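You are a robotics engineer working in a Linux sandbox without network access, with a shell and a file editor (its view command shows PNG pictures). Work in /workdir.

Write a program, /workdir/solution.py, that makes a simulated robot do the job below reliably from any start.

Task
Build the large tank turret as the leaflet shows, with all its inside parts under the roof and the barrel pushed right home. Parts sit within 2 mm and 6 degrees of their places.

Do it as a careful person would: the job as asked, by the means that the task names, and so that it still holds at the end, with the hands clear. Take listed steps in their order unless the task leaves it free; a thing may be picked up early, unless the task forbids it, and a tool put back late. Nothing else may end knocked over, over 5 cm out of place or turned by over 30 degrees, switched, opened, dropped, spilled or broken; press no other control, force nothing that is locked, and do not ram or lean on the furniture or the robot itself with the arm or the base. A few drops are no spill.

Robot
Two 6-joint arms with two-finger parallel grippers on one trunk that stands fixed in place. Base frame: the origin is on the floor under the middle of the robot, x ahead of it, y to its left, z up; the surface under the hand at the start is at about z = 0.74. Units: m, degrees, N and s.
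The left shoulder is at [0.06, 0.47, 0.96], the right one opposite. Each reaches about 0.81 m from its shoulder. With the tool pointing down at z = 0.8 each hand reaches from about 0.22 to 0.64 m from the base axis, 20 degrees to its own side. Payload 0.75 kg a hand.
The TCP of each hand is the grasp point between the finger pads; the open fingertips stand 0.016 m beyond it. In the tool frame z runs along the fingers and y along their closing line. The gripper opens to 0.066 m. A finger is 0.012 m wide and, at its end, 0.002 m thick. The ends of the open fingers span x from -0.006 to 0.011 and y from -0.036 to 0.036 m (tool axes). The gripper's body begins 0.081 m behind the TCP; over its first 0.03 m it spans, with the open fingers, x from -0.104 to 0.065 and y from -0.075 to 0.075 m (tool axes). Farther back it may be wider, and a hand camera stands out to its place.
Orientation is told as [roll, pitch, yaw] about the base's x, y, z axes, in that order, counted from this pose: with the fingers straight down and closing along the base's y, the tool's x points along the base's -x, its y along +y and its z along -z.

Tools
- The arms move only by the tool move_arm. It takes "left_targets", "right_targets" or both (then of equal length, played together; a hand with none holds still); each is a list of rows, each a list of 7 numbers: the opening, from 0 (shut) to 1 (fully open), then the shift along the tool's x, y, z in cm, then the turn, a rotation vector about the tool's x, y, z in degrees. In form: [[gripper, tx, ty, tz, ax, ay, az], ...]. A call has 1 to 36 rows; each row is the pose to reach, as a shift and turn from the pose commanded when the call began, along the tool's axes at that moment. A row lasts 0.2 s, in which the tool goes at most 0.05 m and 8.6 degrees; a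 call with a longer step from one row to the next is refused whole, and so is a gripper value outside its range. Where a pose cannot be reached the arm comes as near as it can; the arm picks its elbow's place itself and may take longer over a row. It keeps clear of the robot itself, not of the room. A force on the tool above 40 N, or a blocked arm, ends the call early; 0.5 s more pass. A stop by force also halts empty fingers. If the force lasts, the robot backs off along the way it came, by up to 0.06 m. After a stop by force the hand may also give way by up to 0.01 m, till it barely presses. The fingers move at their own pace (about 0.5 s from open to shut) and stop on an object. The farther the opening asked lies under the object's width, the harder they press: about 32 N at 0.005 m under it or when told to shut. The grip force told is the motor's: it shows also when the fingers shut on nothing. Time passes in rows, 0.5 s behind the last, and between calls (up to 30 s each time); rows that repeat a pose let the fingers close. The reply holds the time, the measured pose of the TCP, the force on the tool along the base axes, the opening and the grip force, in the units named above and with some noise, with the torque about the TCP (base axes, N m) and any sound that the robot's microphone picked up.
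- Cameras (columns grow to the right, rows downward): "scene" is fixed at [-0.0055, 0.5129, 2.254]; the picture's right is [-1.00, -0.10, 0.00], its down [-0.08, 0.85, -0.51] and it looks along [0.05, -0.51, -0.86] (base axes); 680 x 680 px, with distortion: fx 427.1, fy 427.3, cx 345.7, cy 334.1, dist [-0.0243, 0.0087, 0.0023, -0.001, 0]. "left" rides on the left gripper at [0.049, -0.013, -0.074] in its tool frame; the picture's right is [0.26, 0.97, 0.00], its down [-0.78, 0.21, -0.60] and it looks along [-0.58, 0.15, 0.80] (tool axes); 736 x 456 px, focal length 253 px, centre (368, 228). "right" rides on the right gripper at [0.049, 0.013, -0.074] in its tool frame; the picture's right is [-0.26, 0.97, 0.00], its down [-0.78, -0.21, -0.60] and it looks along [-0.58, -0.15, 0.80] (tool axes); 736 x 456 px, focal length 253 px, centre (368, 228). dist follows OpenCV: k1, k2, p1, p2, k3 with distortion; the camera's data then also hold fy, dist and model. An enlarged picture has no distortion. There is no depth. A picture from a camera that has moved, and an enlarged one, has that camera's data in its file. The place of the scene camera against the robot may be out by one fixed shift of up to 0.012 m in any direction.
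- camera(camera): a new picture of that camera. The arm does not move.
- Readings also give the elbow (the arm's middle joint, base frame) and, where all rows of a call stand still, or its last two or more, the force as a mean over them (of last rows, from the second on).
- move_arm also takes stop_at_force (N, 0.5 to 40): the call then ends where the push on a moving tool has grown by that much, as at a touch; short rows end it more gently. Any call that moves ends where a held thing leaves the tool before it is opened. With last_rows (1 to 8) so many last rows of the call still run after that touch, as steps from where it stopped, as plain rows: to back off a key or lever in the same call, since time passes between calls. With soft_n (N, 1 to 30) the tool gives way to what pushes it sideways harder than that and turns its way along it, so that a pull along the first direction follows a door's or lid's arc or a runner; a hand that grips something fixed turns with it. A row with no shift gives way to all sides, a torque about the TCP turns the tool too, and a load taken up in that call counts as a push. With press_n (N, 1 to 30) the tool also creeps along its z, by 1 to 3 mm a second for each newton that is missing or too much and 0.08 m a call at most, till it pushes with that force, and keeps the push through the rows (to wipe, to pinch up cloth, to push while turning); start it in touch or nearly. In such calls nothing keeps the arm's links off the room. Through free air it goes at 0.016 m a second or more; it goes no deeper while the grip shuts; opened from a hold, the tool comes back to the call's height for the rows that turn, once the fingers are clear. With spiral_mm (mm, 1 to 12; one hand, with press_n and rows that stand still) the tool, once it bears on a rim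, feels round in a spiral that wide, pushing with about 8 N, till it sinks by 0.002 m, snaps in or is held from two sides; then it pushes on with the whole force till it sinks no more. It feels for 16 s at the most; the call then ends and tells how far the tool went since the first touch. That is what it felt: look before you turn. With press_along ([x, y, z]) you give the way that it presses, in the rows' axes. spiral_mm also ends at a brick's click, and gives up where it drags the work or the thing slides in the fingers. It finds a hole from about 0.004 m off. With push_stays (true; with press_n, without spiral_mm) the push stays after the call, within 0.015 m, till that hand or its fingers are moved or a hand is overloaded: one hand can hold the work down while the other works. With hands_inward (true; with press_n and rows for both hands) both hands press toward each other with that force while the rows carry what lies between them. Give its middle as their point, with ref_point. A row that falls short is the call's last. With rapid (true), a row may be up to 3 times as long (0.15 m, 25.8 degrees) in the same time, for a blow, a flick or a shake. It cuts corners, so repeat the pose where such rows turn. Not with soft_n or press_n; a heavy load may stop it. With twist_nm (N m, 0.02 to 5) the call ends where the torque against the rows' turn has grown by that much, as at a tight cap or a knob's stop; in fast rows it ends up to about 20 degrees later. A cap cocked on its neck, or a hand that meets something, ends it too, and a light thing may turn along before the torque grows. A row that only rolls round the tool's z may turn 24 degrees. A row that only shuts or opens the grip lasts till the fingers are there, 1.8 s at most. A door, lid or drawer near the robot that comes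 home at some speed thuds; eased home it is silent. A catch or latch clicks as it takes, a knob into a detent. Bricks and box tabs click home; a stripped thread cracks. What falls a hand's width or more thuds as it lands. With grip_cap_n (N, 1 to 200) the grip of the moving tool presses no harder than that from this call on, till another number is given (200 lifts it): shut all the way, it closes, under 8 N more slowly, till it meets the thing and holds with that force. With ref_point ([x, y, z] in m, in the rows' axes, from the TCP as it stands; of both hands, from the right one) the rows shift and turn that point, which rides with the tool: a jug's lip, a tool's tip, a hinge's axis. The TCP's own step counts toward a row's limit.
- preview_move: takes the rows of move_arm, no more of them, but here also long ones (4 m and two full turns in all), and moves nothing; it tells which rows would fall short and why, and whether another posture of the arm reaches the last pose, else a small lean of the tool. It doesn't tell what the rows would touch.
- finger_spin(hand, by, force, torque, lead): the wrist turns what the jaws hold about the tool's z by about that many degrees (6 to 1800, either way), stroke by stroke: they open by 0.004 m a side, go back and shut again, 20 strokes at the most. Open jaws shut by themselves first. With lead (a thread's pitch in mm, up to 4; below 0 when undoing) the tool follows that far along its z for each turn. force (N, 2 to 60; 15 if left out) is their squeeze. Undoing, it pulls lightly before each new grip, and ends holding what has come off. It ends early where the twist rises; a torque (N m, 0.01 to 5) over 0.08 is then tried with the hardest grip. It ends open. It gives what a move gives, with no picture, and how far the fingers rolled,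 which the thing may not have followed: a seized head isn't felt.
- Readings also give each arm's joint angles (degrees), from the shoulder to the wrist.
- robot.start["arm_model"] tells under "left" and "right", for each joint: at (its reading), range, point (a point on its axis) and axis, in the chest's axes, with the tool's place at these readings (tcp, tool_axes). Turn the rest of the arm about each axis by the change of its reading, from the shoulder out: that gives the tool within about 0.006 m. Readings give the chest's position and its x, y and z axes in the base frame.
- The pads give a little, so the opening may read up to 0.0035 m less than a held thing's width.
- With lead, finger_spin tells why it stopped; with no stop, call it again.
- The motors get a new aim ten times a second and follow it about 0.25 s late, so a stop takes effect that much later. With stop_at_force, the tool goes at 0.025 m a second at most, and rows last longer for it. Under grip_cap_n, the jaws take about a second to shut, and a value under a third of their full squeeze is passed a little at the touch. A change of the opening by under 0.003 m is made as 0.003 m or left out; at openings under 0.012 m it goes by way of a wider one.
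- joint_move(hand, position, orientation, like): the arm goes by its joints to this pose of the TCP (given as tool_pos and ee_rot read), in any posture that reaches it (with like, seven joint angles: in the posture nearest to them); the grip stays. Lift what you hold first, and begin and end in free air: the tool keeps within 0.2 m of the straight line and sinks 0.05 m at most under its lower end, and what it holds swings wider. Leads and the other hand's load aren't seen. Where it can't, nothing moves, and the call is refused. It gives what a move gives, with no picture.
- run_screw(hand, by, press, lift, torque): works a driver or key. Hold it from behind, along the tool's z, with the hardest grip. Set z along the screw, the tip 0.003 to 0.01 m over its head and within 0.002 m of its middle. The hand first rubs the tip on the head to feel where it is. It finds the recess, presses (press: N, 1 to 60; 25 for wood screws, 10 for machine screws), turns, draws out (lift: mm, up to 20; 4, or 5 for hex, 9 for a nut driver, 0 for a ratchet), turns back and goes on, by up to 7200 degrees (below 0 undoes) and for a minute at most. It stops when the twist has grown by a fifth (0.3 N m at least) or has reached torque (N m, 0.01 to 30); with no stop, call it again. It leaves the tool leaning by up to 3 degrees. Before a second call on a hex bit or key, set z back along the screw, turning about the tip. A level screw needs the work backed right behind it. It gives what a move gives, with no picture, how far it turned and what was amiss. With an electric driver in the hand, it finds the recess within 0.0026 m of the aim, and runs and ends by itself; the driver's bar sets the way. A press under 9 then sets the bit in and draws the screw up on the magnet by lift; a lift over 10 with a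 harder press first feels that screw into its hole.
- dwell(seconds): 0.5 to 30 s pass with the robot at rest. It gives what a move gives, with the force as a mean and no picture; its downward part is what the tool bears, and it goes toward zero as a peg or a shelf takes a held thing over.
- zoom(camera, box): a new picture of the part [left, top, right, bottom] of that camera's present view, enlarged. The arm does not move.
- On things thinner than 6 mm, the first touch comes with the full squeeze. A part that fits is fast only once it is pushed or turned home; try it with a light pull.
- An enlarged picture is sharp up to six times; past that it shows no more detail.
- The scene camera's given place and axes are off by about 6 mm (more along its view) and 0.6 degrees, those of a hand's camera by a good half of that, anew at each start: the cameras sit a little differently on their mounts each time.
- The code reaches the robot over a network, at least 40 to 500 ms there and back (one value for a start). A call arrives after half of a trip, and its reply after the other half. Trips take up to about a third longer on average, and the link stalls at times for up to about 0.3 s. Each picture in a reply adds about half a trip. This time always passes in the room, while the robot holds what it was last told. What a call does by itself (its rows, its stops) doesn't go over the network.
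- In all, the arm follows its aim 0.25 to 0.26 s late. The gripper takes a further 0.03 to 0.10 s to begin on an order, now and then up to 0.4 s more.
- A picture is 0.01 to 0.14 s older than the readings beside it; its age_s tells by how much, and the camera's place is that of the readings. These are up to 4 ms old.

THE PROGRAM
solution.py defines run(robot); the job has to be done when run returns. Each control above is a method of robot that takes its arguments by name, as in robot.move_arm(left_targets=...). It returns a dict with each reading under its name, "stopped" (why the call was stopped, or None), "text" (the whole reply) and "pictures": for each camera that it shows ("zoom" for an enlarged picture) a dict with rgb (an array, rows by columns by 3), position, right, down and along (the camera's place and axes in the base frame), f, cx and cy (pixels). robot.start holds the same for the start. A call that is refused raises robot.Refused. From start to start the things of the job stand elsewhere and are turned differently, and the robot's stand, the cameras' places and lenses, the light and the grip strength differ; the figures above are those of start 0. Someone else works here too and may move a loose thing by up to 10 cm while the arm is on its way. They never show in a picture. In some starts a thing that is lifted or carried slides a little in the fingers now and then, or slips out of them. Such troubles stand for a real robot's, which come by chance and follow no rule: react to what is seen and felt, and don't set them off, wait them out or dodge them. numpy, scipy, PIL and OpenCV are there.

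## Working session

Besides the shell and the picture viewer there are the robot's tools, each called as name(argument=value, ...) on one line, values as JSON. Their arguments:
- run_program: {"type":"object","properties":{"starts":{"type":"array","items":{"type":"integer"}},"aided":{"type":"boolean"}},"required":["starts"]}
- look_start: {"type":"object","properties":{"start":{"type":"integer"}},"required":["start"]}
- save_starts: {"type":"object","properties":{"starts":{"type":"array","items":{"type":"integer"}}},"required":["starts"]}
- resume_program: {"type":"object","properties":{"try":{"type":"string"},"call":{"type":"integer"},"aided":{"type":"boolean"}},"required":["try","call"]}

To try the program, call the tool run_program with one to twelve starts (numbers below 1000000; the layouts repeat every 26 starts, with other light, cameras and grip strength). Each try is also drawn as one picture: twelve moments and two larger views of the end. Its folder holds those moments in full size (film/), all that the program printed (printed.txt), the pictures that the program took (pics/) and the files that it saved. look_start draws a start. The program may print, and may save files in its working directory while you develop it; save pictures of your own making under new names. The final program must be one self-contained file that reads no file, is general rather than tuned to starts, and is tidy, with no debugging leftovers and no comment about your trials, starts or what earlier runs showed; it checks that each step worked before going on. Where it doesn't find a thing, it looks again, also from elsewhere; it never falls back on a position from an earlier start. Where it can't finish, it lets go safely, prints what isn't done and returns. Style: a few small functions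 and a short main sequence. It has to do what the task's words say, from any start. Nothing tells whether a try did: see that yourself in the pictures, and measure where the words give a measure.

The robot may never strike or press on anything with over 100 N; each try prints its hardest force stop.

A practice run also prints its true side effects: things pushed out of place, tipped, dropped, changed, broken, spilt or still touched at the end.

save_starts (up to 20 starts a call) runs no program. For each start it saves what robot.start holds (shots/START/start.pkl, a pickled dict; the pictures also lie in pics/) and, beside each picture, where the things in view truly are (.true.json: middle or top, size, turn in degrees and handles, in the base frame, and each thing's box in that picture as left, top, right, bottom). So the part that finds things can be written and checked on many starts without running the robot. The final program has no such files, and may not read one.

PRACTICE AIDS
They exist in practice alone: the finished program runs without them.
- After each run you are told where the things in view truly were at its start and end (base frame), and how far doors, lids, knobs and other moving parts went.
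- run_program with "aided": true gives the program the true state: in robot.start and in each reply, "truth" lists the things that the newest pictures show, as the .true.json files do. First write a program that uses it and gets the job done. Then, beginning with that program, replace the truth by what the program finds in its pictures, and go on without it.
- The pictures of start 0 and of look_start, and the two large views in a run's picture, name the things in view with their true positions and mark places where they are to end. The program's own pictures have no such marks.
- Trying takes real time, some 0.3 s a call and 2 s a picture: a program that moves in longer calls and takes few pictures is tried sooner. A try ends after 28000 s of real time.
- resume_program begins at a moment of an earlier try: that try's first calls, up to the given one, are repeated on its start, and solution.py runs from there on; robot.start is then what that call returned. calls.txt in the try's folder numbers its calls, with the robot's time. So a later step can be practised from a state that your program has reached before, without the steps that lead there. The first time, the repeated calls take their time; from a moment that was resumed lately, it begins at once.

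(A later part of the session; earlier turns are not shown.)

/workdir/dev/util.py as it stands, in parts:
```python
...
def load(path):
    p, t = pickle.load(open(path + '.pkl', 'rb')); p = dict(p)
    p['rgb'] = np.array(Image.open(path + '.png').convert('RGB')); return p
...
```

```bash
cd /workdir; cat dev/shapes0.py; cat dev/base.py
```

```text
GREEN, BROWN, BRASS, RED, BLACK, GREY, WHITE, STEEL, WOOD, BLUE = range(10)
ALONG_X, ALONG_Y = turn(Y, 90), turn(X, -90)
def rod(r, z0, z1, paint, at=np.eye(4), sides=24): return lathe([(0,z0),(r,z0),(r,z1),(0,z1)], paint, at, sides)
def outline(p):
    half=[(p['ox%d'%k],p['oy%d'%k]) for k in range(9)]
    return half+[(x,-y) for x,y in half[::-1]]
OUT={}
for k,(x,y) in enumerate([(88,25),(78.7,39),(61.7,50),(35.7,59.3),(-1.3,61.7),(-33,55.5),(-60,47),(-79,37),(-88,18)]): OUT['ox%d'%k]=x; OUT['oy%d'%k]=y
def frame(p,x,y,a,b):
    return prism(oblong(x-a,x+a,y-b,y+b),[(0,p['fl']),(p['ft'],p['fl']),(p['ft'],p['fh']),(p['fc'],p['fh']),(0,p['fh']-p['fd']),(0,p['fl'])],GREY)
P={}; M={}
P['shell']=dict(OUT,h=50,t=3,fl=3,w1=5,z1=20,w0=1,fw=-2,ft=2,fh=9,fc=1.5,fd=1.5,rx=-55.5,ra=13.3,rb=28.3,dx=28,dy=37.5,da=15.3,db=8.3,bx=42,ba=20.3,bb=10.3,px=-14.5,py=30.3,pr=2.7,ph=14,pc=1.5,pt=1.5,bf=95.5,bw=23,bh=46,gi=20.3,go=23,gh=37,gl=101,gf=103,gw=14,sh=5,w2=3.3,z2=35,w3=4.5,z3=10)
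M['shell']=lambda p: Mesh(
  prism(outline(p),[(None,0),(p['w0'],0),(p['w3'],p['z3']),(p['w1'],p['z1']),(p['w2'],p['z2']),(0,p['h']),(-p['t'],p['h']),(p['w1']-p['t'],p['z1']),(p['fw'],p['fl']),(None,p['fl'])],[GREEN]*6+[WHITE]*3),
  frame(p,p['rx'],0,p['ra'],p['rb']),frame(p,p['dx'],p['dy'],p['da'],p['db']),frame(p,p['bx'],0,p['ba'],p['bb']),
  *[lathe([(0,p['fl']),(p['pr'],p['fl']),(p['pr'],p['ph']-p['pc']),(p['pt'],p['ph']),(0,p['ph'])],GREY,shift(p['px'],s*p['py']),12) for s in (1,-1)],
  box(88,p['bf'],-p['bw'],p['bw'],0,p['bh'],GREEN), box(p['bf'],p['gf'],-p['go'],p['go'],0,p['sh'],GREEN),
  *[box(p['bf'],p['gl'],*sorted((s*p['gi'],s*p['go'])),p['sh'],p['gh'],GREEN) for s in (1,-1)],
  *[box(p['gl'],p['gf'],*sorted((s*p['gw'],s*p['go'])),p['sh'],p['gh'],GREEN) for s in (1,-1)])
def ring(p,x,y,ri,ro): return lathe([(ri,0),(ro,0),(ro,p['t']),(ro,p['rh']),(ri+p['rc'],p['rh']),(ri,p['rh']-p['rc']),(ri,0)],GREEN,shift(x,y))
def dome(p,x): return lathe([(0,p['t']),(p['dr'],p['t']),(p['dr'],p['d1']),(p['dr2'],p['d2']),(p['dr3'],p['d3']),(0,p['d4'])],GREEN,shift(x,0),16)
P['roof']=dict(OUT,t=3.5,lh=5,li=3.3,lb=4.8,rh=6.5,rc=.8,ax=-2,ay=27.5,ai=18.5,ao=23,bx=5,by=-28,bi=13.2,bo=17,dr=11.5,d1=13,dr2=9.5,d2=16.5,dr3=5,d3=18.3,d4=18.8,x1=-46,x2=-68,sx=53,sy=24,sr=4.5,sh=8)
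M['roof']=lambda p: Mesh(prism(outline(p),[(None,-p['lh']),(-p['lb'],-p['lh']),(-p['li'],0),(0,0),(0,p['t']),(None,p['t'])],[GREY,GREY,GREEN,GREEN,GREEN]),
  *[lathe([(p[k+'i'],p['t']),(p[k+'o'],p['t']),(p[k+'o'],p['rh']),(p[k+'i']+p['rc'],p['rh']),(p[k+'i'],p['rh']-p['rc']),(p[k+'i'],p['t'])],GREEN,shift(p[k+'x'],p[k+'y'])) for k in 'ab'],
  dome(p,p['x1']),dome(p,p['x2']),*[rod(p['sr'],p['t'],p['sh'],GREEN,shift(p['sx'],s*p['sy']),12) for s in (1,-1)])
P['radio']=dict(a=15,b=8,h=26,la=12,lb=5,kx=7.5,kr=2.3,kh=27)
M['radio']=lambda p: Mesh(box(-p['a'],p['a'],-p['b'],p['b'],0,p['h'],BLACK),box(-p['la'],p['la'],-p['lb'],p['lb'],p['h'],p['h']+.2,WHITE),*[rod(p['kr'],p['h']+.2,p['kh'],RED,shift(s*p['kx']),10) for s in (-1,0,1)])
P['rack']=dict(a=13,b=28,h=10,r=4,sx=8.5,z1=14.5,z2=24.5,l=27,ty=17,tw=1,th=30,ta=12.8,c=1)
M['rack']=lambda p: Mesh(box(-p['a'],p['a'],-p['b'],p['b'],0,p['h'],WHITE),*[lathe([(0,-p['l']),(p['r']-p['c'],-p['l']),(p['r'],p['c']-p['l']),(p['r'],p['l']-p['c']),(p['r']-p['c'],p['l']),(0,p['l'])],BRASS,shift(s*p['sx'],0,z)@ALONG_Y,12) for s in (-1,0,1) for z in (p['z1'],p['z2'])],*[box(-p['ta'],p['ta'],s*p['ty']-p['tw'],s*p['ty']+p['tw'],p['h'],p['th'],WHITE) for s in (1,-1)])
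P['seat']=dict(r=11,s=8,z=16,h=26,c=1.5,cz=1.5,b=3,bc=4.5,lc=1)
M['seat']=lambda p: Mesh(lathe([(0,10),(p['b'],10),(p['b'],1.5),(p['bc'],0),(p['s'],0),(p['s'],p['z']),(p['r']-p['lc'],p['z']),(p['r'],p['z']+p['lc']),(p['r'],p['h']-p['cz']),(p['r']-p['c'],p['h']),(0,p['h'])],[GREY]*5+[BROWN]*5))
P['breech']=dict(a=20,b=10,h=19,x0=-33,x1=-5,w=12,z0=13,z1=37,tx=39,tr=8,tz=26,px0=-28,px1=-11,pw=7)
M['breech']=lambda p: Mesh(box(-p['a'],p['a'],-p['b'],p['b'],0,p['h'],BLACK),box(p['x0'],p['x1'],-p['w'],p['w'],p['z0'],p['z1'],STEEL),box(p['px0'],p['px1'],-p['pw'],p['pw'],p['z1'],p['z1']+.3,BLACK),rod(p['tr'],p['x1'],p['tx'],GREY,shift(z=p['tz'])@ALONG_X))
P['cupola']=dict(r=22.5,i=15,ic=16.5,icz=1.5,h=18,s=4,sr=18.3,sb=17.3,sz=11,sw=4,st=1.2,so=23,oc=.6)
M['cupola']=lambda p: Mesh(lathe([(p['i'],-p['s']),(p['sb'],-p['s']),(p['sr'],0),(p['r'],0),(p['r'],p['h']-p['oc']),(p['r']-p['oc'],p['h']),(p['ic'],p['h']),(p['i'],p['h']-p['icz']),(p['i'],0),(p['i'],-p['s'])],[GREY]*2+[GREEN]*6+[GREY],sides=30),*[box(22,p['so'],-p['sw'],p['sw'],p['sz']-p['st'],p['sz']+p['st'],BLACK,turn(Z,60*k)) for k in range(6)])
P['wide']=dict(r=21,t=2.5,t2=5,k=6.3,h=17,kc=1.5,kz=1.5,s=4,sr=14.8,sb=13.8,b0=11.5,b1=13.7)
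M['wide']=lambda p: Mesh(lathe([(0,-p['s']),(p['sb'],-p['s']),(p['sr'],0),(p['r'],0),(p['r'],p['t']),(p['k'],p['t2']),(p['k'],p['b0']),(p['k'],p['b1']),(p['k'],p['h']-p['kz']),(p['k']-p['kc'],p['h']),(0,p['h'])],[GREY]*2+[GREEN]*4+[BLACK]+[GREEN]*3))
P['small']=dict(r=17,t=2.5,c=1,t2=3.5,a=10,b=2.5,h=15,s=4,sr=13,sb=12)
M['small']=lambda p: Mesh(lathe([(0,-p['s']),(p['sb'],-p['s']),(p['sr'],0),(p['r'],0),(p['r'],p['t']),(p['r']-p['c'],p['t2']),(0,p['t2'])],[GREY]*2+[GREEN]*4),box(-p['a'],p['a'],-p['b'],p['b'],p['t2'],p['h'],GREY))
P['mantlet']=dict(t=5,w=20,h=38,r=11,l=32,z=19,hr=4.7,hc=6.5,hd=2)
M['mantlet']=lambda p: Mesh(box(0,p['t'],-p['w'],p['w'],0,p['h'],GREEN),lathe([(0,p['t']),(p['r'],p['t']),(p['r'],p['l']),(p['hc'],p['l']),(p['hr'],p['l']-p['hd']),(p['hr'],7),(0,7)],GREEN,shift(z=p['z'])@ALONG_X))
P['barrel']=dict(pl=24,pr=4.5,pc=1.5,pt=3.3,r0=6.5,r1=5,l1=203,r2=5.6,l=213)
M['barrel']=lambda p: Mesh(lathe([(0,-p['pl']),(p['pt'],-p['pl']),(p['pr'],p['pc']-p['pl']),(p['pr'],0),(p['r0'],0),(p['r1'],p['l1']),(p['r2'],p['l1']),(p['r2'],p['l']),(0,p['l'])],[STEEL]*3+[GREEN]*5,ALONG_X,16))
P['finger']=dict(z0=16.5,a0=-.7,b0=9.3,i0=0,o0=2.2, z1=-30,a1=-21,b1=17.5,i1=3.5,o1=21, z2=-42,a2=-27,b2=25,i2=4.3,o2=23.5, z3=-55,a3=-32,b3=28,i3=5.3,o3=24.5,half=33)
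def fingers(p,half):
    out=[]
    for s in (1,-1):
        R=[np.c_[oblong(p['a%d'%k],p['b%d'%k],*sorted((s*(half+p['i%d'%k]),s*(half+p['o%d'%k])))),[p['z%d'%k]]*4] for k in (3,2,1,0)]
        out.append((np.array([0*R[0]+R[0].mean(0)]+R+[0*R[0]+R[-1].mean(0)]),BLACK))
    return Mesh(*out)
M['finger']=lambda p: fingers(p,p['half'])
P['tip']=dict(z0=16.5,a0=-1,b0=9,i0=0,o0=1.8, z1=-26,a1=-18,b1=17,i1=4.3,o1=20.5,half=33)
def tips(p):
    out=[]
    for s in (1,-1):
        R=[np.c_[oblong(p['a%d'%k],p['b%d'%k],*sorted((s*(p['half']+p['i%d'%k]),s*(p['half']+p['o%d'%k])))),[p['z%d'%k]]*4] for k in (1,0)]
        out.append((np.array([0*R[0]+R[0].mean(0)]+R+[0*R[0]+R[-1].mean(0)]),BLACK))
    m=Mesh(*out); m.marked[:]=False; top=(m.edges[:,:,2]<-20).all(1); m.sides[top]=0
    return m
M['tip']=tips
import json, pickle
import numpy as np
from PIL import Image
from scipy.spatial.transform import Rotation as Rot
R0 = np.diag([-1., 1, -1])
def rpy(r, p, y): return Rot.from_euler('xyz', [r, p, y], degrees=True).as_matrix() @ R0
def torpy(R): return Rot.from_matrix(R @ R0).as_euler('xyz', degrees=True)
def rot(ax, deg):
    v = np.zeros(3); v['xyz'.index(ax)] = deg
    return Rot.from_rotvec(v, degrees=True).as_matrix()
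def ik(side, p, R):
    sg = 1 if side == 'left' else -1
    w = np.array(p) - 0.2 * R[:, 2] - [0.06, 0.47 * sg, 0.96]
    az = np.degrees(np.arctan2(w[1], w[0])); r = np.hypot(w[0], w[1]); d = np.linalg.norm(w)
    a, b = np.hypot(.3, .06), .3
    if d >= a + b: return None
    el = np.degrees(np.arccos((d * d - a * a - b * b) / (2 * a * b)))
    up = np.degrees(np.arctan2(r, w[2]) - np.arctan2(b * np.sin(np.radians(el)), a + b * np.cos(np.radians(el))))
    q2, q4 = up - 11.31, el + 11.31
    F = rot('z', az) @ rot('y', q2 + q4)
    q5, q6, q7 = Rot.from_matrix(F.T @ R).as_euler('ZYZ', degrees=True)
    return np.array([-sg * az, q2, q4, -sg * q5, q6, -sg * q7])
def fk(side, q):
    sg = 1 if side == 'left' else -1
    A = rot('z', -sg * q[0]) @ rot('y', q[1]); F = A @ rot('y', q[2])
    R = F @ rot('z', -sg * q[3]) @ rot('y', q[4]) @ rot('z', -sg * q[5])
    return np.array([0.06, 0.47 * sg, 0.96]) + A @ [.06, 0, .3] + F @ [0, 0, .3] + R @ [0, 0, .2], R
CAM = {'left': (np.array([0.049, -0.013, -0.074]), np.array([[0.256, 0.9667, 0], [-0.7757, 0.2054, -0.5967], [-0.5768, 0.1528, 0.8025]]).T),
       'right': (np.array([0.049, 0.013, -0.074]), np.array([[-0.256, 0.9667, 0], [-0.7757, -0.2054, -0.5967], [-0.5768, -0.1528, 0.8025]]).T)}
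def tool(az, tilt, spin=0):
    return rot('z', az) @ rot('y', -tilt) @ R0 @ rot('z', spin)
def ok(side, p, R):
    q = ik(side, p, R)
    return q is not None and q[1] < 67 and q[2] > 24 and q[2] < 160 and abs(q[3]) < 110 and 18 < q[4] < 120 and abs(q[5]) < 165
class Arm:
    def __init__(s, robot, side):
        s.robot, s.side = robot, side
        s.last = robot.start; s.g = 1.0; s.sync()
    def sync(s): s.p, s.R = s.pos(), s.rot()
    def pos(s): return np.array(s.last[s.side + '_tool_pos'])
    def rot(s): return rpy(*s.last[s.side + '_ee_rot'])
    def play(s, poses, g=None, hold=1, quiet=False, **kw):
        s.g = s.g if g is None else g
        rows = [[s.g, *(100 * s.R.T @ (p - s.p)), *Rot.from_matrix(s.R.T @ R).as_rotvec(degrees=True)] for p, R in poses]
        rows += [rows[-1]] * hold
        s.last = s.robot.move_arm(**{s.side + '_targets': [[float(x) for x in r] for r in rows]}, **kw)
        s.p, s.R = poses[-1]
        head = s.last['text'].split('time_s')[0]
        if not quiet: print(s.side, 'cmd', s.p.round(4), torpy(s.R).round(1), 'err', (1000*(s.pos()-s.p)).round(1), Rot.from_matrix(s.rot()@s.R.T).as_rotvec(degrees=True).round(1), s.last[s.side+'_wrist_force'], s.last[s.side+'_joint angles'], head)
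        if s.last['stopped']: s.sync()
        return s.last
    def go(s, p=None, R=None, step=0.04, turn=8.0, **kw):
        p = s.p if p is None else np.array(p, float); R = s.R if R is None else R
        w = Rot.from_matrix(s.R.T @ R).as_rotvec(degrees=True)
        n = max(1, int(np.ceil(max(np.linalg.norm(p - s.p) / step, np.linalg.norm(w) / turn))))
        return s.play([(s.p + (p - s.p) * k / n, s.R @ Rot.from_rotvec(w * k / n, degrees=True).as_matrix()) for k in range(1, n + 1)], **kw)
    def swing(s, p, R, zmin=0.88, **kw):
        a, b = ik(s.side, s.p, s.R), ik(s.side, p, R)
        T = np.linspace(0, 1, 121); P = [fk(s.side, a + (b - a) * t) for t in T]
        z0, z1 = s.p[2], p[2]
        for t, (pp, _) in zip(T, P): pp[2] = max(pp[2], min(zmin, z0 + t * .5, z1 + (1 - t) * .5))
        out, cur = [], (s.p, s.R)
        for k in range(1, len(P)):
            if np.linalg.norm(P[k][0] - cur[0]) > .045 or Rot.from_matrix(cur[1].T @ P[k][1]).magnitude() > np.radians(8):
                cur = P[k - 1]; out.append(cur)
        out.append((np.array(p, float), R))
        while len(out) > 20:
            s.play(out[:20], hold=0); out = out[20:]
        return s.play(out, **kw)
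def shot(robot, cam, name, box=None):
    r = robot.zoom(camera=cam, box=box) if box else robot.camera(camera=cam)
    p = r['pictures']['zoom' if box else cam]
    Image.fromarray(p['rgb']).save(name + '.png')
    pickle.dump(({k: v for k, v in p.items() if k != 'rgb'}, r.get('truth')), open(name + '.pkl', 'wb'))
    return p
def zoom_at(robot, cam, c, P, size, name):
    q = np.array([c['right'], c['down'], c['along']]) @ (np.array(P) - c['position'])
    u, v = c['cx'] + c['f'] * q[0] / q[2], c['cy'] + c['f'] * q[1] / q[2]
    h = min(227, max(38, size * c['f'] / q[2] / 2)); w = h * 736 / 456
    u = min(max(u, w), 736 - w); v = min(max(v, h), 456 - h)
    return shot(robot, cam, name, [int(u - w), int(v - h), int(u + w), int(v + h)])
def viewer(robot, A):
    def view(side, name, P, size, az, tilt, dist, extra=(), spin=0):
        for t in np.arange(tilt, -30, -5):
            R = tool(az, t, spin); P = np.array(P)
            p = P - dist * R[:, 2] - 0.012 * R[:, 0]
            if ok(side, p, R): break
        else:
            print('skip', name); return
        print(name, 'tilt', t)
        a = A[side]
        a.swing(p, R, hold=3)
        if np.linalg.norm(a.pos() - a.p) > .02: raise SystemExit
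        c = shot(robot, side, name)
        pickle.dump({k: v for k, v in a.last.items() if k != 'pictures'}, open(name + '_r.pkl', 'wb'))
        zoom_at(robot, side, c, P, size, name + 'z')
        for k, (Q, sz) in enumerate(extra): zoom_at(robot, side, c, Q, sz, name + 'z%d' % k)
    return view
```

```bash
cd /workdir; cat dev/shapefit.py; cat dev/boardfit.py; cat dev/fing.py; cat dev/sheet.py; cat dev/util.py
```

```text
import sys, pickle; sys.path.insert(0,'/workdir/dev')
exec(open('/workdir/src/a_geom.py').read()); exec(open('/workdir/dev/shapes0.py').read())
import util, os
from PIL import Image
np.set_printoptions(suppress=True,linewidth=200,precision=2)
class Pic:
    def __init__(s,p,T=None,name=''):
        s.rgb=p['rgb']; s.f=p['f']; s.c=np.array([p['cx'],p['cy']]); s.pose=p['T'] if T is None else T; s.name=name
        s.img=cv2.GaussianBlur(np.sqrt(s.rgb.astype('f4')+4),(0,0),1.0)
    def proj(s,Q): return Q[...,:2]/Q[...,2:]*s.f+s.c
    def samp(s,uv): return cv2.remap(s.img,(uv-.5).astype('f4'),None,cv2.INTER_LINEAR,borderMode=cv2.BORDER_REPLICATE)
def contour(m,C,pic,step=6):
    F=apply(C,m.faces); front=((m.normals@C[:3,:3].T)*F[:,0]).sum(1)<0
    a,b=front[m.sides.T]; E=apply(C,m.edges)
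    e=np.flatnonzero(((a!=b)|(a&m.marked))&(E[:,:,2].min(1)>10)&(norm(E[:,1]-E[:,0],axis=1)>.3))
    L=norm(np.diff(pic.proj(E[e]),axis=1)[:,0],axis=1); cum=np.r_[0,np.cumsum(L)]
    s=np.arange(step/2,cum[-1],step); k=np.searchsorted(cum,s)-1; t=(s-cum[k])/L[k]; e=e[k]
    Q=E[e,0]+t[:,None]*(E[e,1]-E[e,0]); uv=pic.proj(Q)
    d,_=first_hit(F,Q/Q[:,2:]); ok=(d>Q[:,2]-.7)&(uv>4).all(1)&(uv<np.array(pic.rgb.shape[1::-1])-4).all(1)
    return e[ok],t[ok]
def pts(m,e,t): return m.edges[e,0]+t[:,None]*(m.edges[e,1]-m.edges[e,0])
def search(m,C,pic,rng):
    e,t=contour(m,C,pic)
    if len(e)==0: return None
    uv=pic.proj(apply(C,pts(m,e,t))); tg=unit(pic.proj(apply(C,pts(m,e,t+.01)))-uv); n=tg@[[0,1],[-1,0]]
    s=np.arange(-rng-1,rng+1.1,.5); pr=np.mean([pic.samp(uv[:,None]+a*tg[:,None]+s[None,:,None]*n[:,None]) for a in (-2,0,2)],0)
    g=norm(pr[:,2:]-pr[:,:-2],axis=2); s=s[1:-1]
    pk=(g[:,1:-1]>=g[:,:-2])&(g[:,1:-1]>=g[:,2:]); gg=g[:,1:-1]
    sc=pk*np.minimum(gg,.6)*np.exp(-.5*(s[1:-1]/(rng/2))**2); j=sc.argmax(1)+1; i=np.arange(len(j))
    a,b,c=g[i,j-1],g[i,j],g[i,j+1]; off=s[j]+.25*(a-c)/np.minimum(a-2*b+c,-1e-6)
    w=np.clip((b-.04)/.2,0,1)*(sc.max(1)>0)
    return e,t,uv+np.clip(off,-rng,rng)[:,None]*n,n,w
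def fit(kind,groups,free,ranges=(8,5,3,3),sig=1.0,camfree=.3):
    "groups: list of [T, pics, pose prior sigma(6)]"
    p=P[kind]
    for rng in ranges:
        m=M[kind](p); obs=[]
        for gi,(T,pics,_) in enumerate(groups):
            for pic in pics:
                o=search(m,inv(pic.pose)@T,pic,rng)
                if o: obs.append((gi,pic,o))
        p0=dict(p); nf=len(free); ng=len(groups)
        dm=[M[kind]({**p0,k:p0[k]+.01}) for k in free]
        base=[pts(m,o[0],o[1]) for _,_,o in obs]; D=[np.array([(pts(d,o[0],o[1])-b)/.01 for d in dm]).reshape(nf,len(b),3) for (_,_,o),b in zip(obs,base)]
        def res(x):
            r=[]
            for k,((gi,pic,(e,t,uv,n,w)),b,d) in enumerate(zip(obs,base,D)):
                Q=apply(inv(pic.pose)@groups[gi][0]@motion(x[nf+6*gi:nf+6*gi+6]),b+np.tensordot(x[:nf],d,1))
                c=x[nf+6*ng+2*k:nf+6*ng+2*k+2]; Q=Q+[*c,0]
                q=((pic.proj(Q)-uv)*n).sum(1); r.append(np.sqrt(w)*q/np.sqrt(1+(q/(rng/4))**2)**.9)
            return np.concatenate(r+[x[:nf]/sig,x[nf:nf+6*ng]/np.concatenate([g[2] for g in groups]),x[nf+6*ng:]/camfree*5])
        x=np.zeros(nf+6*ng+2*len(obs))
        for _ in range(4):
            r=res(x); J=np.array([(res(x+1e-4*v)-r)/1e-4 for v in np.eye(len(x))]).T
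            x=x-np.linalg.solve(J.T@J,J.T@r)*.8
        for k,v in zip(free,x): p[k]+=v
        for gi,g in enumerate(groups): g[0]=g[0]@motion(x[nf+6*gi:nf+6*gi+6])
    sd=np.sqrt(np.diag(inv(J.T@J)))*2
    if free: print(kind,' '.join('%s=%.2f%s'%(k,p[k],'?' if s>.3 else '') for k,s in zip(free,sd)))
    for g in groups: print('  pose',g[0][:3,3],Rotation.from_matrix(g[0][:3,:3]).as_euler('xyz',degrees=True))
def draw(kind,groups,cols=3,scale=.9,out='/workdir/pics/sheet.png',sel=None):
    m=M[kind](P[kind]); ims=[]
    for T,pics,_ in groups:
        for pic in pics:
            if sel and pic.name not in sel: continue
            C=inv(pic.pose)@T; e,t=contour(m,C,pic,5); uv=pic.proj(apply(C,pts(m,e,t)))
            im=cv2.resize((255*(pic.rgb/255)**.65).astype('u1'),None,fx=scale,fy=scale,interpolation=cv2.INTER_AREA if scale<1 else cv2.INTER_CUBIC)
            for u,v in (uv*scale).astype(int): im[v,u]=(255,0,255) ; im[v,min(u+1,im.shape[1]-1)]=(255,0,255)
            im=cv2.resize(im[::-1,::-1].copy(),(int(736*scale),int(456*scale))); cv2.putText(im,pic.name,(3,12),0,.4,(255,255,0)); ims.append(im)
    while len(ims)%cols: ims.append(0*ims[0])
    Image.fromarray(np.vstack([np.hstack(ims[k:k+cols]) for k in range(0,len(ims),cols)])).save(out)
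def C(*names): return [Pic(util.cpic(n.split(':')[0],n.split(':')[1] if ':' in n else 'z'),name=n) for n in names]
FLAT=np.array([.01,.01,50,50,50,.01]); FREE=np.full(6,50.); ROUND=np.array([.01,.01,.01,50,50,.01]); AXIAL=np.array([50,50,.01,50,50,50])
def save():
    old=pickle.load(open('/workdir/dev/P.pkl','rb')) if os.path.exists('/workdir/dev/P.pkl') else {}
    pickle.dump(P,open('/workdir/dev/P.pkl','wb'))
if os.path.exists('/workdir/dev/P.pkl'):
    for k,v in pickle.load(open('/workdir/dev/P.pkl','rb')).items():
        if k in P: P[k].update({a:b for a,b in v.items() if a in P[k]})
import sys; sys.path.insert(0,'/workdir/dev')
from util import *
from scipy.spatial.transform import Rotation as Rot
def T_(R=np.eye(3), p=(0,0,0)):
    T=np.eye(4); T[:3,:3]=R; T[:3,3]=p; return T
def camT(p): 
    R=np.array([p['right'],p['down'],p['along']]).T; u,_,v=np.linalg.svd(R); return T_(u@v, np.array(p['position'])*1000)
def ap(T,P): return P@T[:3,:3].T+T[:3,3]
def proj(p,Q): return Q[...,:2]/Q[...,2:]*p['f']+[p['cx'],p['cy']]
def samp(img,uv): return cv2.remap(img,(uv[...,0]-OFF).astype('f4'),(uv[...,1]-OFF).astype('f4'),cv2.INTER_LINEAR,borderValue=0)
OFF=0.5
def lines(step):
    P,D,K=[],[],[]
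    for x in range(-130,131,10):
        if x%step==0:
            for y in np.arange(-375,380,10): P.append([x,y,0]);D.append([0,1,0]);K.append(x+2000)
    for y in range(-380,381,10):
        if y%step==0:
            for x in np.arange(-125,130,10): P.append([x,y,0]);D.append([1,0,0]);K.append(y)
    return np.array(P,float),np.array(D,float),np.array(K)
def ridge(p):
    im=p['rgb'].astype('f4'); b=cv2.GaussianBlur(im,(0,0),1.5)
    blue=(b[...,2]>1.18*b[...,0]+4)&(b[...,1]>b[...,0])
    blue=cv2.erode(blue.astype('u1'),np.ones((7,7)))
    g=np.log(im[...,0]+im[...,1]+20)
    return (cv2.GaussianBlur(g,(0,0),.9)-cv2.GaussianBlur(g,(0,0),2.2))*blue, blue
def coarse(p,T):
    "T: board<-camera guess"
    r,blue=ridge(p)
    v,u=np.nonzero(r>np.percentile(r[blue>0],88)); w=np.minimum(r[v,u],.05)
    d=np.c_[(u+.5-p['cx'])/p['f'],(v+.5-p['cy'])/p['f'],np.ones(len(u))]; d/=np.linalg.norm(d,axis=1)[:,None]
    def sharp(R):
        e=d@R.T; s=0
        for k in (0,1):
            a=np.arctan2(e[:,k],-e[:,2]); h=np.bincount(((a+3.2)*200).astype(int),w,1300)
            s+=((h-cv2.blur(h[None],(9,1))[0])**2).sum()
        return s
    R=T[:3,:3]; rng=np.random.default_rng(0)
    for span,n in [(6,2500),(1.5,400),(.4,200)]:
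        c=[Rot.from_rotvec(x,degrees=True).as_matrix()@R for x in rng.uniform(-span,span,(n,3))]+[R]
        R=max(c,key=sharp)
    e=d@R.T; ok=e[:,2]<-.3; t=e[ok,:2]/-e[ok,2:]; ww=w[ok]
    best=max(((np.abs(z).sum(),h,z) for h in np.arange(T[2,3]-20,T[2,3]+20,.5) for z in [sum((ww[:,None]*np.exp(2j*np.pi*k*t*h/50)).sum(0)*0 for k in [1])+0] ),key=lambda a:a[0]) if 0 else None
    bs=-1
    for h in np.arange(T[2,3]-20,T[2,3]+20,.5):
        s=0;ph=[]
        for k in (0,1):
            hh=np.bincount(((t[:,k]*h)%50*2).astype(int)%100,ww,100); hh=hh+np.roll(hh,1)+np.roll(hh,-1); s+=hh.max(); ph.append(-(hh.argmax()+.5)/2)
        if s>bs: bs,pos=s,[T[k,3]+(ph[k]-T[k,3]+25)%50-25 for k in (0,1)]+[h]
    return T_(R,pos)
def refine(p,T,shift=None):
    r,blue=ridge(p); C=np.linalg.inv(T)
    for it,(step,rg) in enumerate([(50,4),(50,3),(50,2),(10,2),(10,1.5),(10,1.5)]):
        P,D,K=lines(step)
        if shift: P=P+np.array([shift.get(k,0) for k in K])[:,None]*D[:,[1,0,2]]
        Q=ap(C,P); m=Q[:,2]>20; P,D,K,Q=P[m],D[m],K[m],Q[m]
        uv=proj(p,Q); tg=proj(p,ap(C,P+D))-uv; n=np.c_[-tg[:,1],tg[:,0]]; n/=np.linalg.norm(n,axis=1)[:,None]
        sc=((proj(p,ap(C,P+D[:,[1,0,2]]))-uv)*n).sum(1)
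        s=np.arange(-rg-.5,rg+.6,.5)
        pr=np.mean([samp(r,uv[:,None]+a*tg[:,None]+s[None,:,None]*n[:,None]) for a in (-3,-1.5,0,1.5,3)],0)
        j=pr[:,1:-1].argmax(1)+1; i=np.arange(len(j)); a,b,c=pr[i,j-1],pr[i,j],pr[i,j+1]
        m=(b>.006)&(b>=a)&(b>=c)&((np.abs(sc)>.7)|(K%50==0))
        e=s[j]+.25*(a-c)/np.minimum(a-2*b+c,-1e-9)
        g=np.c_[n,-(n*Q[:,:2]).sum(1)/Q[:,2]]*p['f']/Q[:,2:]
        J=np.c_[np.cross(Q,g),g][m]; e=e[m]; w0=np.minimum(b[m],.03); x=np.zeros(6)
        for _ in range(4):
            w=w0/(1+((e-J@x)/(rg/4))**2); x=np.linalg.solve(J.T@(J*w[:,None]),J.T@(w*e))
        C=T_(Rot.from_rotvec(x[:3]).as_matrix(),x[3:])@C
    res=e-J@x
    return np.linalg.inv(C), np.median(np.abs(res)), m.sum(), (K[m],res/sc[m],w*sc[m]**2)
if __name__=='__main__':
    import glob
    B=T_(p=[435,50,748]); out={}; allr=[]
    names=[f[:-6] for f in sorted(glob.glob('runs/007_start10/*_r.pkl'))]+['runs/006_start10/shell_'+c for c in 'abceg']+['runs/006_start10/breech_%d'%k for k in range(3)]
    for n in names:
        p=load(n); T0=np.linalg.inv(B)@camT(p)
        T,med,cnt,rs=refine(p,coarse(p,T0)); out[n]=T; allr.append(rs)
        print(n[16:].ljust(10),'dp',(T[:3,3]-T0[:3,3]).round(1),'dR',Rot.from_matrix(T[:3,:3]@T0[:3,:3].T).as_rotvec(degrees=True).round(2),'med %.2f'%med,cnt)
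    pickle.dump(out,open('dev/cams.pkl','wb'))
    K,r,w=map(np.concatenate,zip(*allr))
    print({int(k):round(float(np.average(r[K==k],weights=w[K==k])),2) for k in np.unique(K) if (K==k).sum()>30})
exec(open('/workdir/dev/shapefit.py').read())
import base
XC={'left':[0.55,-0.02,0.01,-1.8,0.4,-0.17,-0.04,0.11,-0.05,-1.63,1.55,0.85,0.03,-0.02,0,0.85,1.28,-0.7],'right':[-0.57,-0.11,0.27,1.93,-0.48,-0.09,0.16,0.01,-0.11,-4.17,-5.93,4.58,-0.01,-0.02,0,0.98,-2.35,0.68]}
def camT(p):
    u,_,v=np.linalg.svd(np.array([p['right'],p['down'],p['along']]).T); return pose(u@v,np.array(p['position'])*1000)
MOUNT={s:pose(Rotation.from_matrix(base.CAM[s][1]).as_matrix(),base.CAM[s][0]*1000) for s in XC}
def FK(side,q): p,R=base.fk(side,q); return pose(R,p*1000)
def tool_of(p,side):
    t=camT(p)@inv(MOUNT[side]); q=base.ik(side,t[:3,3]/1000,t[:3,:3]); x=np.array(XC[side])
    return motion(x[12:])@FK(side,q+x[:6])
def cam_of(p,side): return tool_of(p,side)@MOUNT[side]@motion(np.array(XC[side][6:12]))
def other(k):
    own=util.load('runs/008_start10/own%d'%k); g=util.load('runs/008_start10/grip%d'%k); z=util.load('runs/008_start10/grip%dz'%k)
    z['T']=inv(tool_of(own,'left'))@cam_of(g,'right')@inv(camT(g))@camT(z); own['T']=MOUNT['left']@motion(np.array(XC['left'][6:12]))
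    return z,own
import sys
from PIL import Image, ImageDraw
def sheet(files, cols=2, scale=1.0, out='/workdir/pics/sheet.png', flip=True):
    w,h=int(736*scale),int(456*scale)
    W=Image.new('RGB',(cols*w,((len(files)+cols-1)//cols)*h))
    for k,f in enumerate(files):
        try: im=Image.open(f).convert('RGB')
        except FileNotFoundError: continue
        if flip: im=im.rotate(180)
        im=im.resize((w,h),Image.LANCZOS); ImageDraw.Draw(im).text((4,4),f.split('/')[-1],fill=(255,255,0))
        W.paste(im,(k%cols*w,k//cols*h))
    W.save(out)
if __name__=='__main__':
    d=sys.argv[1]; sheet([f'{d}/{n}.png' for n in sys.argv[4:]],int(sys.argv[2]),float(sys.argv[3]))
import pickle, json, numpy as np, cv2
from PIL import Image
def load(path):
    p, t = pickle.load(open(path + '.pkl', 'rb')); p = dict(p)
    p['rgb'] = np.array(Image.open(path + '.png').convert('RGB')); return p
def rectify(p, x0, x1, y0, y1, z, res):
    R = np.array([p['right'], p['down'], p['along']])
    X, Y = np.meshgrid(np.arange(x1, x0, -res), np.arange(y1, y0, -res), indexing='ij')
    q = (np.stack([X, Y, 0 * X + z], -1) - p['position']) @ R.T
    return cv2.remap(p['rgb'], (p['cx'] + p['f'] * q[..., 0] / q[..., 2]).astype('f4'), (p['cy'] + p['f'] * q[..., 1] / q[..., 2]).astype('f4'), cv2.INTER_CUBIC)
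def cpic(name, suffix=''):
    n, T = pickle.load(open('/workdir/dev/cams2.pkl', 'rb'))[name]
    p = load('/workdir/' + n + suffix); p['T'] = T
    if suffix:
        f = load('/workdir/' + n)
        def cT(p):
            u,_,v=np.linalg.svd(np.array([p['right'],p['down'],p['along']]).T); T=np.eye(4); T[:3,:3]=u@v; T[:3,3]=np.array(p['position'])*1000; return T
        p['T'] = T @ np.linalg.inv(cT(f)) @ cT(p)
    return p
def plane(p, O, U, V, ur, vr, res, tick=10):
    "rectify onto plane O+uU+vV (board mm), draw ticks"
    C = np.linalg.inv(p['T']); u, v = np.meshgrid(np.arange(ur[0], ur[1], res), np.arange(vr[1], vr[0], -res))
    q = (np.array(O) + u[..., None] * np.array(U) + v[..., None] * np.array(V)) @ C[:3, :3].T + C[:3, 3]
    im = cv2.remap(p['rgb'], (p['cx'] - .5 + p['f'] * q[..., 0] / q[..., 2]).astype('f4'), (p['cy'] - .5 + p['f'] * q[..., 1] / q[..., 2]).astype('f4'), cv2.INTER_CUBIC)
    im = (255 * (im / 255) ** .7).astype('u1')
    for a in range(int(np.ceil(ur[0] / tick)) * tick, int(ur[1]), tick):
        x = int(round((a - ur[0]) / res)); cv2.putText(im, str(a), (x - 8, 12), 0, .4, (255, 255, 0), 1)
        for b in range(int(np.ceil(vr[0] / tick)) * tick, int(vr[1]), tick):
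            y = int(round((vr[1] - b) / res)); cv2.drawMarker(im, (x, y), (255, 0, 0), cv2.MARKER_CROSS, 5); cv2.putText(im, str(b), (0, y + 4), 0, .4, (255, 255, 0), 1)
    return im
```

View /workdir/start0/pics/000_scene.png

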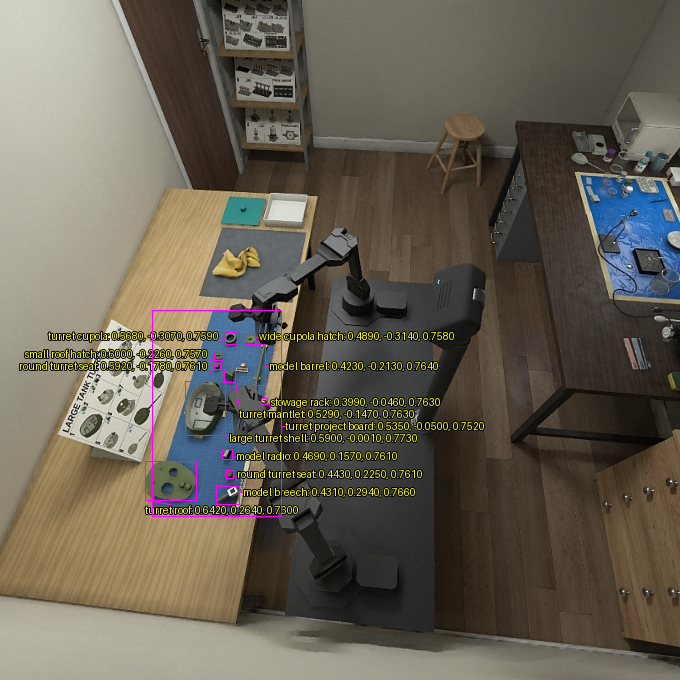

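```bash
cd /workdir; ls shots/0 shots/0/pics; python3 -c "
import json
t=json.load(open('shots/0/pics/000_scene.true.json'))
print(json.dumps(t)[:5000])
import pickle
s=pickle.load(open('shots/0/start.pkl','rb'))
print(s.keys())
print({k:v for k,v in s['pictures']['left'].items() if k!='rgb'})
print(s['arm_model']['left'])
"; cat dev/kin.py; python3 -c "
import pickle
P=pickle.load(open('dev/P.pkl','rb'))
for k,v in P.items(): print(k,{a:round(float(b),1) for a,b in v.items()})"
```

```text
shots/0:
pics
start.pkl

shots/0/pics:
000_left.json
000_left.png
000_left.true.json
000_right.json
000_right.png
000_right.true.json
000_scene.json
000_scene.png
000_scene.true.json
{"time_s": 0.0, "things": [{"name": "model breech", "centre": [0.431, 0.294, 0.766], "size": [0.072, 0.024, 0.037], "yaw": 38.0, "tilt": 0, "foot_top_z": [0.748, 0.785], "box": [216, 486, 239, 504]}, {"name": "model radio", "centre": [0.469, 0.157, 0.761], "size": [0.03, 0.016, 0.027], "yaw": -105.0, "tilt": 0, "foot_top_z": [0.748, 0.775], "box": [222, 449, 232, 459]}, {"name": "stowage rack", "centre": [0.399, -0.046, 0.763], "size": [0.026, 0.056, 0.03], "yaw": 83.0, "tilt": 0, "foot_top_z": [0.748, 0.778], "box": [261, 398, 267, 404]}, {"name": "round turret seat", "centre": [0.592, -0.178, 0.761], "size": [0.022, 0.022, 0.026], "yaw": -22.0, "tilt": 0, "foot_top_z": [0.748, 0.774], "box": [214, 363, 220, 369]}, {"name": "round turret seat", "centre": [0.443, 0.225, 0.761], "size": [0.022, 0.022, 0.026], "yaw": -149.0, "tilt": 0, "foot_top_z": [0.748, 0.774], "box": [226, 470, 233, 478]}, {"name": "turret roof", "centre": [0.642, 0.264, 0.76], "size": [0.175, 0.123, 0.024], "yaw": -13.0, "tilt": 0, "foot_top_z": [0.748, 0.771], "box": [145, 461, 196, 500]}, {"name": "turret cupola", "centre": [0.568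, -0.307, 0.759], "size": [0.046, 0.046, 0.022], "yaw": 61.0, "tilt": 0, "foot_top_z": [0.748, 0.77], "box": [225, 332, 237, 344]}, {"name": "wide cupola hatch", "centre": [0.489, -0.314, 0.758], "size": [0.042, 0.042, 0.021], "yaw": -170.0, "tilt": 0, "foot_top_z": [0.748, 0.769], "box": [245, 335, 255, 344]}, {"name": "small roof hatch", "centre": [0.6, -0.226, 0.757], "size": [0.034, 0.034, 0.019], "yaw": -170.0, "tilt": 0, "foot_top_z": [0.748, 0.767], "box": [214, 353, 223, 360]}, {"name": "turret mantlet", "centre": [0.529, -0.147, 0.763], "size": [0.032, 0.04, 0.038], "yaw": -112.0, "tilt": 16, "foot_top_z": [0.74, 0.786], "box": [224, 369, 235, 382]}, {"name": "model barrel", "centre": [0.423, -0.213, 0.764], "size": [0.237, 0.013, 0.013], "yaw": -90.0, "tilt": 0, "foot_top_z": [0.758, 0.771], "box": [255, 344, 265, 385]}, {"name": "turret project board", "centre": [0.535, -0.05, 0.752], "size": [0.8, 0.3, 0.025], "yaw": -90.0, "tilt": 0, "foot_top_z": [0.74, 0.765], "box": [152, 310, 281, 516]}, {"name": "large turret shell", "centre": [0.59, -0.001, 0.773], "size": [0.196, 0.134, 0.05], "yaw": -90.0, "tilt": 0, "foot_top_z": [0.748, 0.798], "box": [185, 381, 225, 435]}]}
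dict_keys(['stopped', 'text', 'time_s', 'left_tool_pos', 'left_ee_rot', 'left_wrist_force', 'left_ft_torque', 'left_opening', 'left_grasp_force', 'left_joint angles', 'left_elbow', 'right_tool_pos', 'right_ee_rot', 'right_wrist_force', 'right_ft_torque', 'right_opening', 'right_grasp_force', 'right_joint angles', 'right_elbow', 'chest position', 'chest axes', 'pictures', 'arm_model'])
{'position': array([0.2816, 0.1129, 1.1144]), 'right': array([-0.2538,  0.967 ,  0.0207]), 'down': array([0.7846, 0.1933, 0.5891]), 'along': array([ 0.5657,  0.1658, -0.8078]), 'f': 253.0, 'cx': 368.0, 'cy': 228.0, 'age_s': 0.029}
{'at': [51.73, 16.18, 0.0, 72.28, 0.03, 92.85, 51.53], 'range': [[-175.0, 175.0], [-104.0, 70.0], [0.0, 0.0], [2.0, 178.0], [-175.0, 175.0], [-105.0, 126.0], [-175.0, 175.0]], 'point': [[0.06, 0.47, -0.0481], [0.06, 0.47, 0.0], [0.06, 0.47, 0.0], [0.1472, 0.3595, 0.2715], [0.271, 0.2025, 0.2769], [0.3329, 0.124, 0.2796], [0.3314, 0.1259, 0.1748]], 'axis': [[0.0, 0.0, -1.0], [0.7851, 0.6193, 0.0], [0.0, 0.0, 0.0], [0.7851, 0.6193, 0.0], [-0.6191, 0.7848, -0.0268], [0.7851, 0.6193, -0.0005], [0.0146, -0.0176, 0.9997]], 'slides': [False, False, False, False, False, False, False], 'tcp': [0.3301, 0.1275, 0.0799], 'tool_axes': [[-0.9999, 0.0025, 0.0138], [0.0028, 0.9998, 0.0176], [-0.0138, 0.0176, -0.9998]]}
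import sys; sys.path.insert(0,'/workdir/dev')
from boardfit import *
import base
from scipy.optimize import least_squares
np.set_printoptions(suppress=True,linewidth=200,precision=2)
cams=pickle.load(open('dev/cams.pkl','rb'))
for side in ['left','right']:
    D=[]
    for n,T in cams.items():
        if '007' not in n or n.split('/')[-1] in ('roof_2','small_2','wide_1'): continue
        r=pickle.load(open(n+'_r.pkl','rb')); p=load(n)
        if np.linalg.norm(p['position']-r[side+'_tool_pos'])>.1: continue
        tool=T_(base.rpy(*r[side+'_ee_rot']),np.array(r[side+'_tool_pos'])*1000)
        D.append((base.ik(side,tool[:3,3]/1000,tool[:3,:3]),camT(p),T_(p=[435,50,748])@T,n))
    def FK(q): p,R=base.fk(side,q); return T_(R,p*1000)
    def ex(x): return T_(Rot.from_rotvec(x[:3],degrees=True).as_matrix(),x[3:6])
    def res(x,sag):
        o=[]
        for q,C,Ct,n in D:
            dq=x[:6].copy()
            if sag: dq[1]+=x[18]*np.sin(np.radians(q[1]+11))+x[19]*np.sin(np.radians(q[1]+q[2])); dq[2]+=x[20]*np.sin(np.radians(q[1]+q[2])); dq[4]+=x[21]*np.sin(np.radians(q[1]+q[2]+q[4]))
            P=ex(x[12:18])@FK(q+dq)@np.linalg.inv(FK(q))@C@ex(x[6:12])
            o+=[*(Ct[:3,3]-P[:3,3]),*(5*Rot.from_matrix(Ct[:3,:3]@P[:3,:3].T).as_rotvec(degrees=True))]
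        return np.r_[o,x/np.r_[[3]*6,[.5]*3,[3]*3,[.01]*3,[.5]*3,[2]*4]*.3]
    for sag in (0,1):
        s=least_squares(res,np.zeros(22),args=(sag,)); print(side,sag,s.x); r=s.fun[:-22].reshape(-1,6)/[1,1,1,5,5,5]; print('rms',np.sqrt((r**2).mean(0)))
    print(r)
shell {'ox0': 88.0, 'oy0': 25.3, 'ox1': 79.1, 'oy1': 38.7, 'ox2': 61.9, 'oy2': 50.5, 'ox3': 34.7, 'oy3': 59.9, 'ox4': -0.9, 'oy4': 61.9, 'ox5': -30.9, 'oy5': 55.9, 'ox6': -59.2, 'oy6': 47.5, 'ox7': -78.8, 'oy7': 36.8, 'ox8': -87.7, 'oy8': 19.4, 'h': 50.0, 't': 3.3, 'fl': 4.0, 'w1': 4.7, 'z1': 20.0, 'w0': 2.4, 'fw': -3.7, 'ft': 1.7, 'fh': 10.7, 'fc': 1.6, 'fd': 2.3, 'rx': -54.4, 'ra': 13.3, 'rb': 28.3, 'dx': 28.1, 'dy': 36.4, 'da': 15.3, 'db': 8.3, 'bx': 41.4, 'ba': 20.3, 'bb': 10.3, 'px': -14.1, 'py': 30.2, 'pr': 3.0, 'ph': 16.1, 'pc': 1.3, 'pt': 1.8, 'bf': 94.4, 'bw': 24.1, 'bh': 46.7, 'gi': 19.7, 'go': 24.1, 'gh': 39.2, 'gl': 101.7, 'gf': 103.3, 'gw': 13.1, 'sh': 6.3, 'w2': 2.4, 'z2': 35.0, 'w3': 5.6, 'z3': 10.0}
roof {'ox0': 88.0, 'oy0': 25.2, 'ox1': 79.0, 'oy1': 38.7, 'ox2': 61.8, 'oy2': 50.5, 'ox3': 35.2, 'oy3': 59.7, 'ox4': -1.3, 'oy4': 62.0, 'ox5': -32.9, 'oy5': 55.6, 'ox6': -59.8, 'oy6': 47.5, 'ox7': -79.3, 'oy7': 36.7, 'ox8': -88.2, 'oy8': 19.0, 't': 3.0, 'lh': 6.0, 'li': 3.1, 'lb': 5.2, 'rh': 5.9, 'rc': -0.0, 'ax': -2.2, 'ay': 27.2, 'ai': 19.0, 'ao': 23.0, 'bx': 5.8, 'by': -28.1, 'bi': 13.4, 'bo': 17.4, 'dr': 11.1, 'd1': 13.6, 'dr2': 10.0, 'd2': 15.3, 'dr3': 6.0, 'd3': 17.1, 'd4': 17.9, 'x1': -46.5, 'x2': -69.7, 'sx': 53.5, 'sy': 24.2, 'sr': 4.6, 'sh': 6.4}
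radio {'a': 15.0, 'b': 8.0, 'h': 27.1, 'la': 12.1, 'lb': 5.1, 'kx': 7.5, 'kr': 2.4, 'kh': 27.5}
rack {'a': 13.1, 'b': 28.2, 'h': 10.0, 'r': 4.1, 'sx': 8.6, 'z1': 15.0, 'z2': 24.5, 'l': 28.2, 'ty': 18.1, 'tw': 1.5, 'th': 29.9, 'ta': 12.9, 'c': 1.0}
seat {'r': 11.0, 's': 8.0, 'z': 14.0, 'h': 26.1, 'c': 1.8, 'cz': 1.9, 'b': 3.0, 'bc': 4.5, 'lc': 1.8}
breech {'a': 20.0, 'b': 10.0, 'h': 21.7, 'x0': -33.7, 'x1': -4.9, 'w': 11.8, 'z0': 12.6, 'z1': 37.2, 'tx': 37.8, 'tr': 8.0, 'tz': 28.0, 'px0': -28.2, 'px1': -12.2, 'pw': 7.0}
cupola {'r': 23.1, 'i': 15.0, 'ic': 16.3, 'icz': 1.2, 'h': 15.9, 's': 6.0, 'sr': 17.0, 'sb': 18.0, 'sz': 9.9, 'sw': 4.0, 'st': 1.0, 'so': 23.5, 'oc': 0.3}
wide {'r': 21.2, 't': 2.0, 't2': 3.6, 'k': 6.6, 'h': 15.1, 'kc': 1.5, 'kz': 1.5, 's': 6.0, 'sr': 15.2, 'sb': 13.6, 'b0': 9.9, 'b1': 11.9}
small {'r': 17.1, 't': 2.0, 'c': 1.0, 't2': 3.1, 'a': 9.5, 'b': 2.5, 'h': 12.6, 's': 6.0, 'sr': 12.9, 'sb': 12.2}
mantlet {'t': 5.1, 'w': 20.1, 'h': 38.6, 'r': 11.1, 'l': 31.4, 'z': 19.5, 'hr': 4.6, 'hc': 6.3, 'hd': 1.4}
barrel {'pl': 25.2, 'pr': 4.5, 'pc': 1.2, 'pt': 3.3, 'r0': 6.9, 'r1': 4.2, 'l1': 205.0, 'r2': 4.8, 'l': 212.1}
finger {'z0': 16.5, 'a0': -1.0, 'b0': 8.9, 'i0': 0.0, 'o0': 1.6, 'z1': -30.0, 'a1': -19.1, 'b1': 17.7, 'i1': 4.9, 'o1': 22.4, 'z2': -42.0, 'a2': -23.8, 'b2': 25.3, 'i2': 5.4, 'o2': 25.2, 'z3': -55.0, 'a3': -31.4, 'b3': 28.7, 'i3': 5.1, 'o3': 24.7, 'half': 33.0}
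tip {'z0': 16.5, 'a0': -1.4, 'b0': 8.4, 'i0': 0.0, 'o0': 1.9, 'z1': -26.0, 'a1': -16.7, 'b1': 16.8, 'i1': 4.0, 'o1': 19.3, 'half': 33.0}
```

```bash
cd /workdir; cat > dev/layouts.py <<'E'
import json, numpy as np
SHORT={'model breech':'breech','model radio':'radio','stowage rack':'rack','round turret seat':'seat','turret roof':'roof','turret cupola':'cupola','wide cupola hatch':'wide','small roof hatch':'small','turret mantlet':'mantlet','model barrel':'barrel','turret project board':'board','large turret shell':'shell'}
def things(n):
    t=json.load(open(f'/workdir/shots/{n}/pics/000_scene.true.json'))['things']
    return [(SHORT.get(x['name'],x['name']),x) for x in t]
if __name__=='__main__':
    import cv2
    W=np.full((5*300,6*520//2*2//2*1+0,3),255,'u1')
    W=np.full((7*230,4*400,3),255,'u1')
    for n in range(26):
        ox,oy=n%4*400,n//4*230
        def px(x,y): return int(ox+200-(y*1000-30)*.36), int(oy+225-(x*1000-220)*.36)
        for k,t in things(n):
            c,s=np.array(t['centre'][:2]),np.array(t['size'][:2])/2; a=np.radians(t['yaw']); R=np.array([[np.cos(a),-np.sin(a)],[np.sin(a),np.cos(a)]])
            P=np.array([px(*(c+R@(s*d))) for d in [(1,1),(1,-1),(-1,-1),(-1,1)]])
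            col=(200,120,0) if k=='board' else (0,0,255) if t['tilt']>5 and k!='mantlet' else (0,0,0)
            cv2.polylines(W,[P],True,col,1)
            if k!='board': cv2.putText(W,k[:3]+('%d'%t['tilt'] if t['tilt']>5 else ''),px(*c),0,.33,(0,120,0))
        for sy in (1,-1): cv2.circle(W[oy:oy+230,ox:ox+400],tuple(np.subtract(px(.06,.47*sy),(ox,oy)).tolist()),int(590*.36),(200,200,200))
        cv2.putText(W,str(n),(ox+3,oy+14),0,.5,(0,0,0))
    cv2.imwrite('/workdir/pics/layouts.png',W)
E
python3 dev/layouts.py; python3 - <<'E'
import sys; sys.path.insert(0,'/workdir/dev')
from layouts import *
R={}
for n in range(26):
    T=things(n); b=[t for k,t in T if k=='board'][0]['centre']
    for k,t in T: R.setdefault(k,[]).append([1000*(t['centre'][0]-b[0]),1000*(t['centre'][1]-b[1]),1000*t['centre'][0],1000*t['centre'][1]])
for k,v in R.items(): v=np.array(v); print(k,len(v),'rel',v[:,:2].min(0).round(),v[:,:2].max(0).round(),'abs',v[:,2:].min(0).round(),v[:,2:].max(0).round())
E
```

```text
breech 26 rel [-173.  100.] [201. 395.] abs [278. 104.] [686. 392.]
radio 26 rel [-165.   44.] [146. 393.] abs [276.   7.] [631. 443.]
rack 26 rel [-181. -208.] [135. 270.] abs [ 299. -178.] [670. 270.]
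seat 49 rel [-173. -193.] [ 99. 449.] abs [ 262. -243.] [634. 541.]
roof 26 rel [ -7. 255.] [131. 379.] abs [461. 211.] [666. 490.]
cupola 26 rel [ -60. -418.] [  66. -224.] abs [ 400. -427.] [ 583. -205.]
wide 26 rel [ -69. -438.] [  63. -222.] abs [ 366. -483.] [ 598. -184.]
small 25 rel [-162. -414.] [ 96. -54.] abs [ 275. -419.] [600. -54.]
mantlet 26 rel [-174. -328.] [92. 90.] abs [ 261. -278.] [617.  40.]
barrel 26 rel [-188. -214.] [-82. -45.] abs [ 323. -213.] [423. -13.]
board 26 rel [0. 0.] [0. 0.] abs [435. -50.] [535. 150.]
shell 26 rel [55. 49.] [55. 49.] abs [490.  -1.] [590. 199.]
turret leaflet 5 rel [263. -19.] [324. 121.] abs [698. -30.] [759.  86.]
duster 1 rel [  96. -662.] [  96. -662.] abs [ 531. -662.] [ 531. -662.]Traceback (most recent call last):
  File "/workdir/dev/layouts.py", line 14, in <module>
    c,s=np.array(t['centre'][:2]),np.array(t['size'][:2])/2; a=np.radians(t['yaw']); R=np.array([[np.cos(a),-np.sin(a)],[np.sin(a),np.cos(a)]])
                                           ~^^^^^^^^
KeyError: 'size'
```

View /workdir/pics/layouts.png

```text
The path /workdir/pics/layouts.png does not exist. Please provide a valid path.
```

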